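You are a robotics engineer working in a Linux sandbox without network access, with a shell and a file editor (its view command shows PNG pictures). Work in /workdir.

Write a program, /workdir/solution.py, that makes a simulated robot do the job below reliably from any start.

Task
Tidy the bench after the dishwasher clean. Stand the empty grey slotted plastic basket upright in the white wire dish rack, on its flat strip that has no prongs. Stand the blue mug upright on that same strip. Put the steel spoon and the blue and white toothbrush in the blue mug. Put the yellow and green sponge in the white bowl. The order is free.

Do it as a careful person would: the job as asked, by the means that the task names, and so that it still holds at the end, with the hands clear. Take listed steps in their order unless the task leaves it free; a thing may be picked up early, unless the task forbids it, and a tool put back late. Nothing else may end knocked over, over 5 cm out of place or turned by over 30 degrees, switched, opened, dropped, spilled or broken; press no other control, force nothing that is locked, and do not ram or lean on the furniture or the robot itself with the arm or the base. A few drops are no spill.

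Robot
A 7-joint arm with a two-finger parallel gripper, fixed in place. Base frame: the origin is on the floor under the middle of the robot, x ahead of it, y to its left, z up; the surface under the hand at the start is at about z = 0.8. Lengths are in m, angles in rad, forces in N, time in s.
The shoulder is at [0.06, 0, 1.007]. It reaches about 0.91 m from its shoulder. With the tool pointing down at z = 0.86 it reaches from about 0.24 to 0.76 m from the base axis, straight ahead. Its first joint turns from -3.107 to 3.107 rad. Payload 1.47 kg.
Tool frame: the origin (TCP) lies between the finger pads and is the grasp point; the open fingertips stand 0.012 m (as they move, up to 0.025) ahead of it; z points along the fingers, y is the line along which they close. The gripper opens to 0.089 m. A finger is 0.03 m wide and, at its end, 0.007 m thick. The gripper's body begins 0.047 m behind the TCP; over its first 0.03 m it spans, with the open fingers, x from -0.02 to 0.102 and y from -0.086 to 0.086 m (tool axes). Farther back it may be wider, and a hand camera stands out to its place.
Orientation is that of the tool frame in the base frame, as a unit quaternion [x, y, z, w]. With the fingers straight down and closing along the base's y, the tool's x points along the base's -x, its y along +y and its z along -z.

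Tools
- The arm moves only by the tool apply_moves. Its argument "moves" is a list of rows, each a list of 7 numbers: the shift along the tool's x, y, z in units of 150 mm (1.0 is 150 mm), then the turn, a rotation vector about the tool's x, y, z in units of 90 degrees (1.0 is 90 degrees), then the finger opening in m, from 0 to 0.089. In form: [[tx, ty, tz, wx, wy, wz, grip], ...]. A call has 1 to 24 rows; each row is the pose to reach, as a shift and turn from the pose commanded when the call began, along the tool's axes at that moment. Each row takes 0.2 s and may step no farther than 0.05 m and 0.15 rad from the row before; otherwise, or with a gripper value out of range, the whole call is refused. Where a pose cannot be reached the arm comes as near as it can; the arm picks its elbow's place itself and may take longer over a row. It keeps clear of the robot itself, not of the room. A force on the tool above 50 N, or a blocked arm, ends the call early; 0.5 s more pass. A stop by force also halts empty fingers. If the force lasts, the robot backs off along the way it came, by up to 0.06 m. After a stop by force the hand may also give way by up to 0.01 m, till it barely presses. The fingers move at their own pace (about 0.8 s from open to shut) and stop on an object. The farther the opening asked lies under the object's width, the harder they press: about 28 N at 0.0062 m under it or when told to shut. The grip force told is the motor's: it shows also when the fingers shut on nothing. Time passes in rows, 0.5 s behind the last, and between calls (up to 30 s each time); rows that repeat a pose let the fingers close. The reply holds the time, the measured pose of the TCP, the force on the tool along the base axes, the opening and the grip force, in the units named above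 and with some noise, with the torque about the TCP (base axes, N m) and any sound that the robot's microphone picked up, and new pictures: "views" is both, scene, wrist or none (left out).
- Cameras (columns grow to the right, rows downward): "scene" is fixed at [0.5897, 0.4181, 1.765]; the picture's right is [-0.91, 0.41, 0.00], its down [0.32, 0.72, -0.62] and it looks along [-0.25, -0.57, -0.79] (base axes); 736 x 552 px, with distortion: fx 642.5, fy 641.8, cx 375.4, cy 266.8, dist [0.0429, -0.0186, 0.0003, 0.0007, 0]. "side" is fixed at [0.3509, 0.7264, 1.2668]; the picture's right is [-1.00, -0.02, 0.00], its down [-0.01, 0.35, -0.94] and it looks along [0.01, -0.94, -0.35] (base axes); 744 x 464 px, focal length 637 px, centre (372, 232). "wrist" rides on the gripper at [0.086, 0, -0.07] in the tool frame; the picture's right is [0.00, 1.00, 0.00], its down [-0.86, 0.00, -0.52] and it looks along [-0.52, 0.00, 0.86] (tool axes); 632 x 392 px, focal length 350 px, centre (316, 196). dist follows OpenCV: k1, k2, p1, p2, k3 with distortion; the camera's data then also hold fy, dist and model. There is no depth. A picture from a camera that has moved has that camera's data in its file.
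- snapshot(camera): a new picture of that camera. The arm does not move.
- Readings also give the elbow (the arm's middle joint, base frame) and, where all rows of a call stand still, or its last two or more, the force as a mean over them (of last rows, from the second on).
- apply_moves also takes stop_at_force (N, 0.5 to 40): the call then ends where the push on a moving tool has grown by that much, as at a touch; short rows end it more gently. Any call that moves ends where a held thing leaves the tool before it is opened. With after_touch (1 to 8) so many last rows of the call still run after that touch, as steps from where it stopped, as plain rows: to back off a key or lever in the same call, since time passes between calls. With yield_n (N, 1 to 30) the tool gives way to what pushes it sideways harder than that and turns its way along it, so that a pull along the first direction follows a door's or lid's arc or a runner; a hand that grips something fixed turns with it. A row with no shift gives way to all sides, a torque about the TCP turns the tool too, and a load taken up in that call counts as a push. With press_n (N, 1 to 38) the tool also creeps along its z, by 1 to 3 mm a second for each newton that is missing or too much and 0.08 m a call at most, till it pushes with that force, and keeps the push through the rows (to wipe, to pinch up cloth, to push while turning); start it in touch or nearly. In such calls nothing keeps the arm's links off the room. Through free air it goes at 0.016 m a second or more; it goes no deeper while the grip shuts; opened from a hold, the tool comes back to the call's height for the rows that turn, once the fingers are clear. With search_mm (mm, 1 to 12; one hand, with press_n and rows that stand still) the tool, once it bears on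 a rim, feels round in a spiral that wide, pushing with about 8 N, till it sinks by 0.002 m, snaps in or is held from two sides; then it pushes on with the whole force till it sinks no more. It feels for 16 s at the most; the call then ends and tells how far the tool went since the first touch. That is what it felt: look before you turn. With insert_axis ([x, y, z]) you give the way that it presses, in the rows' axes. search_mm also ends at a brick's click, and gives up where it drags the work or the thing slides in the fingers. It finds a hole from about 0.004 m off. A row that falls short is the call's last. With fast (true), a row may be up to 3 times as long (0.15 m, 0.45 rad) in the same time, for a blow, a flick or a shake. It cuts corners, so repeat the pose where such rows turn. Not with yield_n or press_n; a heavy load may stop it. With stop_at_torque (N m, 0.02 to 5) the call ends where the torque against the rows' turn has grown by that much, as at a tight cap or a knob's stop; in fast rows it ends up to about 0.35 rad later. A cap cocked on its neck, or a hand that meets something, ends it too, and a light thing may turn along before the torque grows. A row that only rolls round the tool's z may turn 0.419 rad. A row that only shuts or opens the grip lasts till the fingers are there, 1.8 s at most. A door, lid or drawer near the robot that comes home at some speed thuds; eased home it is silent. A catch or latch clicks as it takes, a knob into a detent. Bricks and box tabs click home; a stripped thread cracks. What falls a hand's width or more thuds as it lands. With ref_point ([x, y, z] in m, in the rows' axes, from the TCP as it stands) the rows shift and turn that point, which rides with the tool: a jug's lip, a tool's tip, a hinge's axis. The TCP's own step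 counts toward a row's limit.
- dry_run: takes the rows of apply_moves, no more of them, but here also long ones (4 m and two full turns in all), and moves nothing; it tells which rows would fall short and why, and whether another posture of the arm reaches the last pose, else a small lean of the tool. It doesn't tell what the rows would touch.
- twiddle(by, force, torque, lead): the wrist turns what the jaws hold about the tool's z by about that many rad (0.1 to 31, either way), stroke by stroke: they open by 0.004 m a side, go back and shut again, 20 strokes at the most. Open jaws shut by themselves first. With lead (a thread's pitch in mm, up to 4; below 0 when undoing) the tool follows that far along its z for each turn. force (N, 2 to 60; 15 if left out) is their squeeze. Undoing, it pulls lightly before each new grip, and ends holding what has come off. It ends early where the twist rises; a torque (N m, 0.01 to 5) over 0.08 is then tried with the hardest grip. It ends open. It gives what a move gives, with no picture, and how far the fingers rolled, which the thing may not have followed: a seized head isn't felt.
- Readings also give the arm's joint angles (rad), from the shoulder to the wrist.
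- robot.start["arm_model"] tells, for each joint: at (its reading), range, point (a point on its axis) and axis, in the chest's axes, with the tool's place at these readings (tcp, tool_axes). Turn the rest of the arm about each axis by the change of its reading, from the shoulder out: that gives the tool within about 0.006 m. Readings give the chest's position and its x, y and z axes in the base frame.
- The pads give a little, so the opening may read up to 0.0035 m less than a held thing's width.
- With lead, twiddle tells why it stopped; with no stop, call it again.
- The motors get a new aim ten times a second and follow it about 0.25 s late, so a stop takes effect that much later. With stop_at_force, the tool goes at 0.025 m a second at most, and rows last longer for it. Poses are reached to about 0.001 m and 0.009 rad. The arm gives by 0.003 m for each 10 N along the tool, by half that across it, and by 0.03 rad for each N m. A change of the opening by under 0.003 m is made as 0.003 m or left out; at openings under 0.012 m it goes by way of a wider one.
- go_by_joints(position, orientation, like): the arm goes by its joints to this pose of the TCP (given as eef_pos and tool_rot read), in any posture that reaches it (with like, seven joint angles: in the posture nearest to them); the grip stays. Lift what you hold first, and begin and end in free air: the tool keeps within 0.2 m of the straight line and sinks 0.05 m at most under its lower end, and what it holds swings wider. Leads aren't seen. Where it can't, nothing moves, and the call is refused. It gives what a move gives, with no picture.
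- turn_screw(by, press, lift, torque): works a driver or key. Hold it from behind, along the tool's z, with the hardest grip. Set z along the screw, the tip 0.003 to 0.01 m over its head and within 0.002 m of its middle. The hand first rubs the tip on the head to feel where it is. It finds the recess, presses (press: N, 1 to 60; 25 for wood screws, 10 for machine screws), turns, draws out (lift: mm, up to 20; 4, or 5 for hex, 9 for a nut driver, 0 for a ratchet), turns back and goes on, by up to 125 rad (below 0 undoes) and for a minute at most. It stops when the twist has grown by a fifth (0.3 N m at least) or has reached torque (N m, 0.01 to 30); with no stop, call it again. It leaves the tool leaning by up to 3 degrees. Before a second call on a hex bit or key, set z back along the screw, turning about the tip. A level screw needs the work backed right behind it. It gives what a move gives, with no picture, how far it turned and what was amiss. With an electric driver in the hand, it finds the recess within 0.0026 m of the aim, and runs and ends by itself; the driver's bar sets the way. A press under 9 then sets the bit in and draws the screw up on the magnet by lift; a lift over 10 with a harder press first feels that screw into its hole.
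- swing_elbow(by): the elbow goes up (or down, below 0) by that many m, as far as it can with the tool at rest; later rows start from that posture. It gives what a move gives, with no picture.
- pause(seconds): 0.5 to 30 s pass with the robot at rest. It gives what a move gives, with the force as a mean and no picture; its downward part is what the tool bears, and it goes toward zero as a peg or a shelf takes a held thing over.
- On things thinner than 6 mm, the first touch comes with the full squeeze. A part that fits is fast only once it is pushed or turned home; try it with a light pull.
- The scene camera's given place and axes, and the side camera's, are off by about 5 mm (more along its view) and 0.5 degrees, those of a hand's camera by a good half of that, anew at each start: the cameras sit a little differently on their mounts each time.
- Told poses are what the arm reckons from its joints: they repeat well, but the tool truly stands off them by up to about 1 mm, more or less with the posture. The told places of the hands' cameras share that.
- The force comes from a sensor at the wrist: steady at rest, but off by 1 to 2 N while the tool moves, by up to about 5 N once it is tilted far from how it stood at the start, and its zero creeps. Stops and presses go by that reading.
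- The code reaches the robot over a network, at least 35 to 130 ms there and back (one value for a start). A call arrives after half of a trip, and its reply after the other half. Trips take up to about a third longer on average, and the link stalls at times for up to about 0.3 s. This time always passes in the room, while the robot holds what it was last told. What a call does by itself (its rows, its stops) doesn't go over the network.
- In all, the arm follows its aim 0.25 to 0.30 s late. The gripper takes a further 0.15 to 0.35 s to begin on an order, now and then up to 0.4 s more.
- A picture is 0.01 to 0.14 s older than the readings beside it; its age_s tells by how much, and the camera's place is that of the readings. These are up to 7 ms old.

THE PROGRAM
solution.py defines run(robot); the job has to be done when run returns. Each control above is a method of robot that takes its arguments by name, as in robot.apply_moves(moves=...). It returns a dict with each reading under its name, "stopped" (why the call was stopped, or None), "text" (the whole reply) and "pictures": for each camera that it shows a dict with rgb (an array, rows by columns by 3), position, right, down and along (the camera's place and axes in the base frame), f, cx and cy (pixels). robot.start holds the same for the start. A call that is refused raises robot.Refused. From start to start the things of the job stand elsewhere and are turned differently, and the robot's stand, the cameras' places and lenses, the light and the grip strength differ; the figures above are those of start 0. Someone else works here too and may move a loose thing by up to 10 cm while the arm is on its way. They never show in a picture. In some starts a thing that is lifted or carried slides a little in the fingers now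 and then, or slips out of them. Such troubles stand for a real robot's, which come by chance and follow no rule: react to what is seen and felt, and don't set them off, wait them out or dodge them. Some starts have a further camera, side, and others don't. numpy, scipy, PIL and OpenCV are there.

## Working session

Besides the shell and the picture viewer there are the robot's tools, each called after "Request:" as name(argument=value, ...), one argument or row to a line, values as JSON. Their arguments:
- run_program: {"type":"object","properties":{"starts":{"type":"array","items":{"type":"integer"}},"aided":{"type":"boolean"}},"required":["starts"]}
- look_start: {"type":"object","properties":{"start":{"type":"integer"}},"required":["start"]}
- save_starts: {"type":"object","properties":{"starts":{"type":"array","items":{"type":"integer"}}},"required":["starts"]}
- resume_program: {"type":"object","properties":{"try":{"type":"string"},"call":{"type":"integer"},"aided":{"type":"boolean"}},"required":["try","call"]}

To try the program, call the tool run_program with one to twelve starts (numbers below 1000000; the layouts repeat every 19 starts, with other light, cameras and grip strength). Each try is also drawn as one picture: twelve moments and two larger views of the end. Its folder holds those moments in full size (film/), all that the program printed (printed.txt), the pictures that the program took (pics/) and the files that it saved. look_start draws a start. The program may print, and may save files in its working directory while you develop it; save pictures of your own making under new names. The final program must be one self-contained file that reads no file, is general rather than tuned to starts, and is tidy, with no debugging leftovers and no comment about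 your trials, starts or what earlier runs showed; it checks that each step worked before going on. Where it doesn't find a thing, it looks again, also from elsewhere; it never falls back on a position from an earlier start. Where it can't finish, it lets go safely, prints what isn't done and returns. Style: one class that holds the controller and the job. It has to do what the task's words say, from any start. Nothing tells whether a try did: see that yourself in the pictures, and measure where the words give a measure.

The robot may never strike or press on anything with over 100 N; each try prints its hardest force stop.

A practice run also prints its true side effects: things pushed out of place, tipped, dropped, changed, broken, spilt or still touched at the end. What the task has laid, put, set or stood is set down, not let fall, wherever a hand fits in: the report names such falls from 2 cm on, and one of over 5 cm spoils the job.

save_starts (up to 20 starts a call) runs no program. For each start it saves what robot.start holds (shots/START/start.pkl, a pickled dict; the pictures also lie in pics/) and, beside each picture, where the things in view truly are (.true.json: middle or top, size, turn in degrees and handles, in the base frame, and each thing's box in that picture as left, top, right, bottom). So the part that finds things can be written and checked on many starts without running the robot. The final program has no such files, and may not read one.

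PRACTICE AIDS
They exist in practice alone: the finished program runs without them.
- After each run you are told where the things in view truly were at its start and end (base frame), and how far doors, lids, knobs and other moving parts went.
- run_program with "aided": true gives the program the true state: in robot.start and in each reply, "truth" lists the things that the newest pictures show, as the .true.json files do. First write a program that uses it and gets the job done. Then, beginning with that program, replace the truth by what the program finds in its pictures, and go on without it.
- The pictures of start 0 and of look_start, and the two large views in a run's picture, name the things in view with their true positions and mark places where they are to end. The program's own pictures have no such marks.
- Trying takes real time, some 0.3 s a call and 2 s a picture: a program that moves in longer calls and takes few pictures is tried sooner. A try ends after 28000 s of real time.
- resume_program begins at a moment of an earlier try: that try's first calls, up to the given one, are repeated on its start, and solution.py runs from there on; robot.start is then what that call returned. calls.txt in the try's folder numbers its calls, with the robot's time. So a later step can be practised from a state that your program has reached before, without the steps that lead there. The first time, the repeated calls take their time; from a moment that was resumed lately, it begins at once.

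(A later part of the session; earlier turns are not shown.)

Request:
run_program(
  starts=[86,87,88,89,90,91,92,93,94,95,96,97],
)

```text
start 86: the program ran to its end; ended at 346 s after 176 calls; force stops 0; side effects: none; picture: runs/031_start86/film.png
truly, at the start (base frame, m): cutlery basket middle [0.623, 0.266, 0.891], turned -50.0 degrees; drainer top [0.797, -0.08, 0.824], turned -45.0 degrees; used mug middle [0.347, 0.302, 0.847], turned -154.0 degrees; spoon middle [0.555, 0.108, 0.809], turned 41.0 degrees; toothbrush middle [0.355, 0.136, 0.808], turned 134.0 degrees; sponge middle [0.538, 0.388, 0.816]; used cereal bowl middle [0.747, 0.439, 0.834], turned -133.0 degrees
truly, at the end (base frame, m): cutlery basket middle [0.825, -0.11, 0.915], turned -135.0 degrees; drainer top [0.797, -0.08, 0.824], turned -45.0 degrees; used mug middle [0.713, 0.014, 0.871], turned -19.0 degrees; spoon middle [0.707, -0.005, 0.907], turned 117.0 degrees; toothbrush middle [0.707, 0.014, 0.919], turned -47.0 degrees; sponge middle [0.749, 0.44, 0.841]; used cereal bowl middle [0.747, 0.439, 0.834], turned -133.0 degrees
truly, parts that move: spray bottle trigger turns from 0 (shut) to 20 (open) degrees: -0 at the start, -0 to -0 on the way, -0 at the end; kitchen scale tare button slides from 0 (shut) to 2 (open) mm: -0 at the start, -0 to -0 on the way, -0 at the end; left bench drawer slides from 0 (shut) to 420 (open) mm: 0 at the start, 0 to 0 on the way, 0 at the end

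start 87: the program ran to its end; ended at 318 s after 164 calls; force stops 0; side effects: none; picture: runs/031_start87/film.png
truly, at the start (base frame, m): cutlery basket middle [0.623, 0.267, 0.891], turned -50.0 degrees; drainer top [0.797, -0.08, 0.824], turned -45.0 degrees; used mug middle [0.404, 0.147, 0.847], turned -135.0 degrees; spoon middle [0.555, 0.109, 0.809], turned 41.0 degrees; toothbrush middle [0.404, 0.371, 0.808], turned 133.0 degrees; sponge middle [0.603, 0.465, 0.816]; used cereal bowl middle [0.764, 0.396, 0.834], turned -45.0 degrees
truly, at the end (base frame, m): cutlery basket middle [0.826, -0.108, 0.915], turned -135.0 degrees; used mug middle [0.709, 0.02, 0.871], turned -24.0 degrees; spoon middle [0.702, 0.002, 0.907], turned 116.0 degrees; toothbrush middle [0.717, 0.028, 0.915], turned -31.0 degrees; sponge middle [0.757, 0.394, 0.842]; used cereal bowl middle [0.764, 0.396, 0.834], turned -45.0 degrees
truly, parts that move: spray bottle trigger turns from 0 (shut) to 20 (open) degrees: -0 at the start, -0 to -0 on the way, -0 at the end; left bench drawer slides from 0 (shut) to 420 (open) mm: 0 at the start, 0 to 0 on the way, 0 at the end; kitchen scale tare button slides from 0 (shut) to 2 (open) mm: -0 at the start, -0 to -0 on the way, -0 at the end; right bench drawer slides from 0 (shut) to 420 (open) mm: 0 at the start, 0 to 0 on the way, 0 at the end

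start 88: the program ran to its end; ended at 316 s after 164 calls; force stops 0; side effects: none; picture: runs/031_start88/film.png
truly, at the start (base frame, m): cutlery basket middle [0.542, -0.259, 0.9], turned -89.0 degrees; drainer top [0.407, -0.62, 0.824], turned -90.0 degrees; used mug middle [0.419, -0.084, 0.847], turned 22.0 degrees; spoon middle [0.37, -0.318, 0.809], turned 0.0 degrees; toothbrush middle [0.369, -0.231, 0.809], turned 1.0 degrees; sponge middle [0.662, -0.063, 0.816]; used cereal bowl middle [0.72, -0.26, 0.834], turned -90.0 degrees
truly, at the end (base frame, m): cutlery basket middle [0.405, -0.662, 0.915], turned -180.0 degrees; drainer top [0.407, -0.62, 0.824], turned -90.0 degrees; used mug middle [0.419, -0.493, 0.871], turned -43.0 degrees; spoon middle [0.387, -0.499, 0.909], turned 53.0 degrees; toothbrush middle [0.405, -0.487, 0.921], turned -95.0 degrees; sponge middle [0.714, -0.258, 0.841]; used cereal bowl middle [0.72, -0.26, 0.834], turned -90.0 degrees; measuring cup middle [0.574, 0.107, 0.828], turned -125.0 degrees
truly, parts that move: kitchen scale tare button slides from 0 (shut) to 2 (open) mm: -0 at the start, -0 to -0 on the way, -0 at the end; spray bottle trigger turns from 0 (shut) to 20 (open) degrees: -0 at the start, -0 to -0 on the way, -0 at the end; left bench drawer slides from 0 (shut) to 420 (open) mm: 0 at the start, 0 to 0 on the way, 0 at the end; right bench drawer slides from 0 (shut) to 420 (open) mm: 0 at the start, 0 to 0 on the way, 0 at the end

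start 89: the program ran to its end; ended at 325 s after 165 calls; force stops 0; side effects: none; picture: runs/031_start89/film.png
truly, at the start (base frame, m): cutlery basket middle [0.587, 0.373, 0.891], turned -50.0 degrees; drainer top [0.761, 0.026, 0.824], turned -45.0 degrees; used mug middle [0.404, 0.409, 0.847], turned 4.0 degrees; spoon middle [0.52, 0.215, 0.809], turned 41.0 degrees; toothbrush middle [0.336, 0.296, 0.808], turned -47.0 degrees; sponge middle [0.541, 0.533, 0.816]; used cereal bowl middle [0.728, 0.502, 0.834], turned -45.0 degrees; measuring cup middle [0.365, 0.658, 0.828], turned -80.0 degrees
truly, at the end (base frame, m): cutlery basket middle [0.792, 0.002, 0.915], turned -135.0 degrees; drainer top [0.761, 0.026, 0.824], turned -45.0 degrees; used mug middle [0.68, 0.12, 0.871], turned -31.0 degrees; spoon middle [0.681, 0.107, 0.907], turned 127.0 degrees; toothbrush middle [0.684, 0.13, 0.917], turned -28.0 degrees; sponge middle [0.724, 0.501, 0.841]; used cereal bowl middle [0.728, 0.502, 0.834], turned -45.0 degrees
truly, parts that move: kitchen scale tare button slides from 0 (shut) to 2 (open) mm: -0 at the start, -0 to -0 on the way, -0 at the end; spray bottle trigger turns from 0 (shut) to 20 (open) degrees: -0 at the start, -0 to -0 on the way, -0 at the end; left bench drawer slides from 0 (shut) to 420 (open) mm: 0 at the start, 0 to 0 on the way, 0 at the end

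start 90: the program ran to its end; ended at 316 s after 166 calls; force stops 0; side effects: none; picture: runs/031_start90/film.png
truly, at the start (base frame, m): cutlery basket middle [0.623, 0.196, 0.891], turned -50.0 degrees; drainer top [0.797, -0.15, 0.824], turned -45.0 degrees; used mug middle [0.441, 0.294, 0.847], turned 77.0 degrees; spoon middle [0.555, 0.038, 0.809], turned 41.0 degrees; toothbrush middle [0.438, 0.133, 0.808], turned 45.0 degrees; sponge middle [0.642, 0.466, 0.816]; used cereal bowl middle [0.764, 0.326, 0.834], turned -45.0 degrees
truly, at the end (base frame, m): cutlery basket middle [0.824, -0.177, 0.915], turned -135.0 degrees; drainer top [0.797, -0.15, 0.824], turned -45.0 degrees; used mug middle [0.715, -0.05, 0.871], turned -4.0 degrees; spoon middle [0.707, -0.074, 0.907], turned 116.0 degrees; toothbrush middle [0.707, -0.056, 0.919], turned -51.0 degrees; sponge middle [0.757, 0.326, 0.841]; used cereal bowl middle [0.764, 0.326, 0.834], turned -45.0 degrees
truly, parts that move: spray bottle trigger turns from 0 (shut) to 20 (open) degrees: -0 at the start, -0 to -0 on the way, -0 at the end; left bench drawer slides from 0 (shut) to 420 (open) mm: 0 at the start, 0 to 0 on the way, 0 at the end; right bench drawer slides from 0 (shut) to 420 (open) mm: 0 at the start, 0 to 0 on the way, 0 at the end; kitchen scale tare button slides from 0 (shut) to 2 (open) mm: -0 at the start, -0 to -0 on the way, -0 at the end

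start 91: the program ran to its end; ended at 394 s after 195 calls; force stops 0; side effects: none; picture: runs/031_start91/film.png
truly, at the start (base frame, m): cutlery basket middle [0.579, 0.148, 0.891], turned -95.0 degrees; drainer top [0.47, -0.228, 0.824], turned -86.0 degrees; used mug middle [0.435, 0.449, 0.847], turned 96.0 degrees; spoon middle [0.419, 0.084, 0.809], turned -4.0 degrees; toothbrush middle [0.29, 0.211, 0.808], turned -86.0 degrees; sponge middle [0.556, 0.332, 0.816]; used cereal bowl middle [0.77, 0.14, 0.834], turned -90.0 degrees
truly, at the end (base frame, m): cutlery basket middle [0.464, -0.162, 0.915], turned -176.0 degrees; drainer top [0.47, -0.228, 0.824], turned -86.0 degrees; used mug middle [0.485, -0.33, 0.871], turned 63.0 degrees; spoon middle [0.499, -0.36, 0.908], turned 148.0 degrees; toothbrush middle [0.484, -0.345, 0.919], turned 4.0 degrees; sponge middle [0.771, 0.14, 0.841]; used cereal bowl middle [0.77, 0.14, 0.834], turned -90.0 degrees; dish rack middle [0.553, -0.222, 0.863], turned -86.0 degrees
truly, parts that move: spray bottle trigger turns from 0 (shut) to 20 (open) degrees: -0 at the start, -0 to -0 on the way, -0 at the end; left bench drawer slides from 0 (shut) to 420 (open) mm: 0 at the start, 0 to 0 on the way, 0 at the end; right bench drawer slides from 0 (shut) to 420 (open) mm: 0 at the start, 0 to 0 on the way, 0 at the end; kitchen scale tare button slides from 0 (shut) to 2 (open) mm: -0 at the start, -0 to -0 on the way, -0 at the end

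start 92: the program ran to its end; ended at 502 s after 271 calls; force stops 0; side effects: none; picture: runs/031_start92/film.png
truly, at the start (base frame, m): cutlery basket middle [0.529, -0.202, 0.891], turned -95.0 degrees; drainer top [0.407, -0.57, 0.824], turned -90.0 degrees; used mug middle [0.368, -0.001, 0.847], turned -108.0 degrees; spoon middle [0.369, -0.266, 0.809], turned -4.0 degrees; toothbrush middle [0.259, -0.094, 0.808], turned -108.0 degrees; sponge middle [0.741, 0.001, 0.816]; used cereal bowl middle [0.72, -0.21, 0.834], turned -90.0 degrees
truly, at the end (base frame, m): cutlery basket middle [0.41, -0.61, 0.915], turned -180.0 degrees; used mug middle [0.415, -0.446, 0.871], turned -72.0 degrees; spoon middle [0.403, -0.457, 0.908], turned 60.0 degrees; toothbrush middle [0.425, -0.445, 0.913], turned -77.0 degrees; sponge middle [0.715, -0.207, 0.841]; used cereal bowl middle [0.72, -0.21, 0.834], turned -90.0 degrees; measuring cup middle [0.574, 0.157, 0.828], turned -125.0 degrees; lid middle [0.87, -0.1, 1.027], turned -90.0 degrees
truly, parts that move: kitchen scale tare button slides from 0 (shut) to 2 (open) mm: -0 at the start, -0 to -0 on the way, -0 at the end; spray bottle trigger turns from 0 (shut) to 20 (open) degrees: -0 at the start, -0 to -0 on the way, -0 at the end; left bench drawer slides from 0 (shut) to 420 (open) mm: 0 at the start, 0 to 0 on the way, 0 at the end; right bench drawer slides from 0 (shut) to 420 (open) mm: 0 at the start, 0 to 0 on the way, 0 at the end
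Not done: the basket on the rack's strip (the basket is nowhere to be seen).

start 93: the program ran to its end; ended at 326 s after 167 calls; force stops 0; side effects: none; picture: runs/031_start93/film.png
truly, at the start (base frame, m): cutlery basket middle [0.529, -0.152, 0.891], turned -95.0 degrees; drainer top [0.407, -0.52, 0.824], turned -90.0 degrees; used mug middle [0.296, -0.049, 0.847], turned -98.0 degrees; spoon middle [0.369, -0.216, 0.809], turned -4.0 degrees; toothbrush middle [0.296, -0.154, 0.808], turned -9.0 degrees; sponge middle [0.628, 0.037, 0.816]; used cereal bowl middle [0.72, -0.16, 0.834], turned -90.0 degrees
truly, at the end (base frame, m): cutlery basket middle [0.407, -0.559, 0.915], turned 180.0 degrees; drainer top [0.407, -0.52, 0.824], turned -90.0 degrees; used mug middle [0.415, -0.392, 0.871], turned -68.0 degrees; spoon middle [0.401, -0.401, 0.907], turned 76.0 degrees; toothbrush middle [0.408, -0.387, 0.919], turned -97.0 degrees; sponge middle [0.72, -0.162, 0.841]; used cereal bowl middle [0.72, -0.16, 0.834], turned -90.0 degrees; lid middle [0.87, -0.05, 1.027], turned -90.0 degrees; measuring cup middle [0.574, 0.207, 0.828], turned -125.0 degrees
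truly, parts that move: spray bottle trigger turns from 0 (shut) to 20 (open) degrees: -0 at the start, -0 to -0 on the way, -0 at the end; kitchen scale tare button slides from 0 (shut) to 2 (open) mm: -0 at the start, -0 to -0 on the way, -0 at the end; left bench drawer slides from 0 (shut) to 420 (open) mm: 0 at the start, 0 to 0 on the way, 0 at the end; right bench drawer slides from 0 (shut) to 420 (open) mm: 0 at the start, 0 to 0 on the way, 0 at the end

start 94: the program ran to its end; ended at 408 s after 226 calls; force stops 0; side effects: none; picture: runs/031_start94/film.png
truly, at the start (base frame, m): cutlery basket middle [0.529, -0.252, 0.891], turned -95.0 degrees; drainer top [0.407, -0.62, 0.824], turned -90.0 degrees; used mug middle [0.352, 0.038, 0.847], turned 55.0 degrees; spoon middle [0.369, -0.316, 0.809], turned -4.0 degrees; toothbrush middle [0.288, -0.123, 0.808], turned 14.0 degrees; sponge middle [0.581, -0.067, 0.816]; used cereal bowl middle [0.72, -0.26, 0.834], turned -90.0 degrees; lid middle [0.87, -0.15, 1.027], turned -90.0 degrees; spray bottle trigger middle [0.88, -0.254, 1.025], turned to -0.0 degrees (shut 0.0, open 20.0); measuring cup middle [0.574, 0.107, 0.828], turned -125.0 degrees; left bench drawer middle [0.44, -0.118, 0.674], slid to 0.0 (shut 0.0, open 0.42)
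truly, at the end (base frame, m): cutlery basket middle [0.407, -0.661, 0.915], turned 180.0 degrees; drainer top [0.407, -0.62, 0.824], turned -90.0 degrees; used mug middle [0.418, -0.494, 0.871], turned -55.0 degrees; spoon middle [0.435, -0.484, 0.907], turned 176.0 degrees; toothbrush middle [0.419, -0.481, 0.918], turned -5.0 degrees; sponge middle [0.716, -0.258, 0.841]; used cereal bowl middle [0.72, -0.26, 0.834], turned -90.0 degrees; measuring cup middle [0.574, 0.107, 0.828], turned -125.0 degrees
truly, parts that move: spray bottle trigger turns from 0 (shut) to 20 (open) degrees: -0 at the start, -0 to -0 on the way, -0 at the end; left bench drawer slides from 0 (shut) to 420 (open) mm: 0 at the start, 0 to 0 on the way, 0 at the end; kitchen scale tare button slides from 0 (shut) to 2 (open) mm: -0 at the start, -0 to -0 on the way, -0 at the end; right bench drawer slides from 0 (shut) to 420 (open) mm: 0 at the start, 0 to 0 on the way, 0 at the end

start 95: the program ran to its end; ended at 332 s after 174 calls; force stops 0; side effects: none; picture: runs/031_start95/film.png
truly, at the start (base frame, m): cutlery basket middle [0.529, -0.202, 0.891], turned -95.0 degrees; drainer top [0.407, -0.57, 0.824], turned -90.0 degrees; used mug middle [0.349, 0.114, 0.847], turned -55.0 degrees; spoon middle [0.369, -0.266, 0.809], turned -4.0 degrees; toothbrush middle [0.309, -0.174, 0.808], turned -27.0 degrees; sponge middle [0.558, -0.043, 0.816]; used cereal bowl middle [0.718, -0.065, 0.834], turned 175.0 degrees; measuring cup middle [0.574, 0.157, 0.828], turned -125.0 degrees
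truly, at the end (base frame, m): cutlery basket middle [0.409, -0.609, 0.915], turned -179.0 degrees; drainer top [0.407, -0.57, 0.824], turned -90.0 degrees; used mug middle [0.418, -0.431, 0.871], turned -72.0 degrees; spoon middle [0.391, -0.43, 0.909], turned 46.0 degrees; toothbrush middle [0.414, -0.418, 0.921], turned -97.0 degrees; sponge middle [0.71, -0.06, 0.841]; used cereal bowl middle [0.716, -0.062, 0.834], turned 175.0 degrees; measuring cup middle [0.574, 0.157, 0.828], turned -125.0 degrees; lid middle [0.87, -0.1, 1.027], turned -90.0 degrees; mug middle [0.83, -0.15, 1.427], turned -140.0 degrees
truly, parts that move: kitchen scale tare button slides from 0 (shut) to 2 (open) mm: -0 at the start, -0 to -0 on the way, -0 at the end; spray bottle trigger turns from 0 (shut) to 20 (open) degrees: -0 at the start, -0 to -0 on the way, -0 at the end

start 96: the program ran to its end; ended at 317 s after 168 calls; force stops 0; side effects: none; picture: runs/031_start96/film.png
truly, at the start (base frame, m): cutlery basket middle [0.587, 0.302, 0.891], turned -50.0 degrees; drainer top [0.761, -0.044, 0.824], turned -45.0 degrees; used mug middle [0.22, 0.321, 0.847], turned -85.0 degrees; spoon middle [0.52, 0.144, 0.809], turned 41.0 degrees; toothbrush middle [0.386, 0.184, 0.808], turned -44.0 degrees; sponge middle [0.534, 0.523, 0.816]; used cereal bowl middle [0.726, 0.466, 0.834], turned -45.0 degrees
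truly, at the end (base frame, m): cutlery basket middle [0.792, -0.074, 0.915], turned -135.0 degrees; drainer top [0.761, -0.044, 0.824], turned -45.0 degrees; used mug middle [0.678, 0.049, 0.871], turned -28.0 degrees; spoon middle [0.669, 0.031, 0.907], turned 115.0 degrees; toothbrush middle [0.67, 0.053, 0.92], turned -43.0 degrees; sponge middle [0.72, 0.463, 0.842]; used cereal bowl middle [0.726, 0.466, 0.834], turned -45.0 degrees
truly, parts that move: kitchen scale tare button slides from 0 (shut) to 2 (open) mm: -0 at the start, -0 to -0 on the way, -0 at the end; spray bottle trigger turns from 0 (shut) to 20 (open) degrees: -0 at the start, -0 to -0 on the way, -0 at the end; left bench drawer slides from 0 (shut) to 420 (open) mm: 0 at the start, 0 to 0 on the way, 0 at the end; right bench drawer slides from 0 (shut) to 420 (open) mm: 0 at the start, 0 to 0 on the way, 0 at the end

start 97: the program ran to its end; ended at 323 s after 165 calls; force stops 0; side effects: none; picture: runs/031_start97/film.png
truly, at the start (base frame, m): cutlery basket middle [0.623, 0.337, 0.891], turned -50.0 degrees; drainer top [0.797, -0.009, 0.824], turned -45.0 degrees; used mug middle [0.281, 0.442, 0.847], turned -5.0 degrees; spoon middle [0.555, 0.179, 0.809], turned 41.0 degrees; toothbrush middle [0.451, 0.204, 0.808], turned 71.0 degrees; sponge middle [0.578, 0.451, 0.816]; used cereal bowl middle [0.763, 0.467, 0.834], turned -45.0 degrees
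truly, at the end (base frame, m): cutlery basket middle [0.826, -0.042, 0.915], turned -135.0 degrees; drainer top [0.797, -0.009, 0.824], turned -45.0 degrees; used mug middle [0.714, 0.08, 0.871], turned -25.0 degrees; spoon middle [0.711, 0.065, 0.907], turned 126.0 degrees; toothbrush middle [0.703, 0.08, 0.92], turned -43.0 degrees; sponge middle [0.775, 0.474, 0.844]; used cereal bowl middle [0.763, 0.467, 0.834], turned -45.0 degrees
truly, parts that move: spray bottle trigger turns from 0 (shut) to 20 (open) degrees: -0 at the start, -0 to -0 on the way, -0 at the end; left bench drawer slides from 0 (shut) to 420 (open) mm: 0 at the start, 0 to 0 on the way, 0 at the end; kitchen scale tare button slides from 0 (shut) to 2 (open) mm: -0 at the start, -0 to -0 on the way, -0 at the end; right bench drawer slides from 0 (shut) to 420 (open) mm: 0 at the start, 0 to 0 on the way, 0 at the end
```

```bash
cd /workdir && ls runs/031_start92/pics/*.png | sed 's/.*\///; s/.png//' | tr '\n' ' '; echo; ls runs/031_start94/pics/*.png | sed 's/.*\///; s/.png//' | tr '\n' ' '; echo; head -c 600 runs/031_start92/pics/000_wrist.json; grep -v 'apply_moves$\|snapshot$\|go_by_joints$' runs/031_start9[1245]/calls.txt | head
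```

```text
000_scene 000_side 000_wrist 005_wrist 010_wrist 014_wrist 016_wrist 021_wrist 025_wrist 028_wrist 031_wrist 047_wrist 052_wrist 053_scene 054_side 059_wrist 062_wrist 067_wrist 073_wrist 078_wrist 083_wrist 087_wrist 092_wrist 098_wrist 103_wrist 106_wrist 109_wrist 126_wrist 129_wrist 133_wrist 137_wrist 142_wrist 144_wrist 150_wrist 159_wrist 162_wrist 165_wrist 166_scene 169_wrist 172_wrist 175_wrist 186_wrist 189_wrist 194_wrist 196_wrist 215_wrist 218_wrist 221_wrist 225_wrist 228_wrist 233_wrist 245_wrist 248_wrist 249_scene 250_side 253_wrist 257_wrist 261_wrist 267_wrist 271_wrist 275_wrist 279_wrist 284_wrist 289_wrist 292_wrist 296_wrist 299_wrist 302_wrist 305_wrist 
000_scene 000_side 000_wrist 006_wrist 010_wrist 013_wrist 016_wrist 032_wrist 036_wrist 039_wrist 040_scene 041_side 046_wrist 050_wrist 053_wrist 071_wrist 075_wrist 078_wrist 083_wrist 086_wrist 089_wrist 094_wrist 102_wrist 105_wrist 108_wrist 109_scene 110_side 113_wrist 117_wrist 122_wrist 125_wrist 130_wrist 132_wrist 146_wrist 150_wrist 153_wrist 156_wrist 158_wrist 177_wrist 180_wrist 183_wrist 186_wrist 188_wrist 199_wrist 203_wrist 206_wrist 209_wrist 211_wrist 218_wrist 231_wrist 234_wrist 238_wrist 241_wrist 244_wrist 247_wrist 250_wrist 254_wrist 257_wrist 
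{"position": [0.0628, -0.3848, 1.1815], "right": [0.0014, 1.0, -0.0002], "down": [0.8556, -0.001, 0.5176], "along": [0.5176, -0.0009, -0.8556], "f": 349.9, "cx": 316.0, "cy": 196.0, "age_s": 0.092}
```

View /workdir/runs/031_start92/film.png

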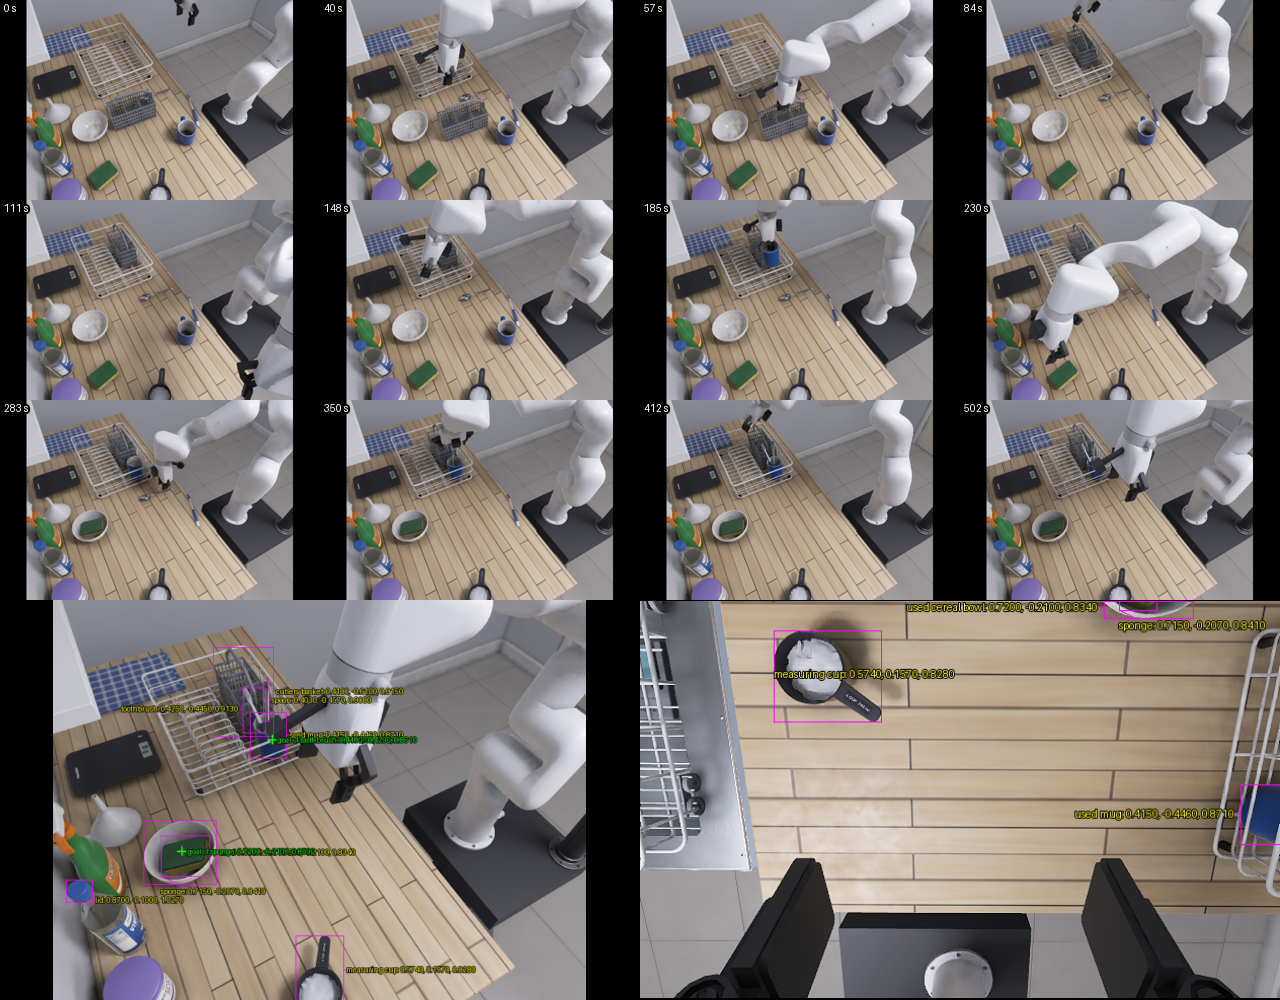

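```bash
cd /workdir && ls && wc -l solution.py src/*.py && cat final.sh build.sh && ls runs | tail -15 && ls runs/031_start92 runs/031_start92/pics | head -80
```

```text
build.sh
final.sh
pics
runs
shots
solution.py
src
src_007
src_011
src_022
start0
tmp
  1202 solution.py
   264 src/a_geometry.py
   236 src/b_vision.py
   702 src/c_job.py
    29 src/y_drop.py
    65 src/z_aided.py
  2498 total
cat src/a_geometry.py src/b_vision.py src/c_job.py > solution.py
cat src/a_geometry.py src/b_vision.py src/c_job.py src/z_aided.py > solution.py
030_start83
030_start84
030_start85
031_start86
031_start87
031_start88
031_start89
031_start90
031_start91
031_start92
031_start93
031_start94
031_start95
031_start96
031_start97
runs/031_start92:
calls.txt
film
film.png
pics
printed.txt
solution.py

runs/031_start92/pics:
000_scene.json
000_scene.png
000_side.json
000_side.png
000_wrist.json
000_wrist.png
005_wrist.json
005_wrist.png
010_wrist.json
010_wrist.png
014_wrist.json
014_wrist.png
016_wrist.json
016_wrist.png
021_wrist.json
021_wrist.png
025_wrist.json
025_wrist.png
028_wrist.json
028_wrist.png
031_wrist.json
031_wrist.png
047_wrist.json
047_wrist.png
052_wrist.json
052_wrist.png
053_scene.json
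053_scene.png
054_side.json
054_side.png
059_wrist.json
059_wrist.png
062_wrist.json
062_wrist.png
067_wrist.json
067_wrist.png
073_wrist.json
073_wrist.png
078_wrist.json
078_wrist.png
083_wrist.json
083_wrist.png
087_wrist.json
087_wrist.png
092_wrist.json
092_wrist.png
098_wrist.json
098_wrist.png
103_wrist.json
103_wrist.png
106_wrist.json
106_wrist.png
109_wrist.json
109_wrist.png
126_wrist.json
126_wrist.png
129_wrist.json
129_wrist.png
133_wrist.json
133_wrist.png
137_wrist.json
137_wrist.png
142_wrist.json
142_wrist.png
144_wrist.json
144_wrist.png
150_wrist.json
150_wrist.png
159_wrist.json
159_wrist.png
162_wrist.json
```

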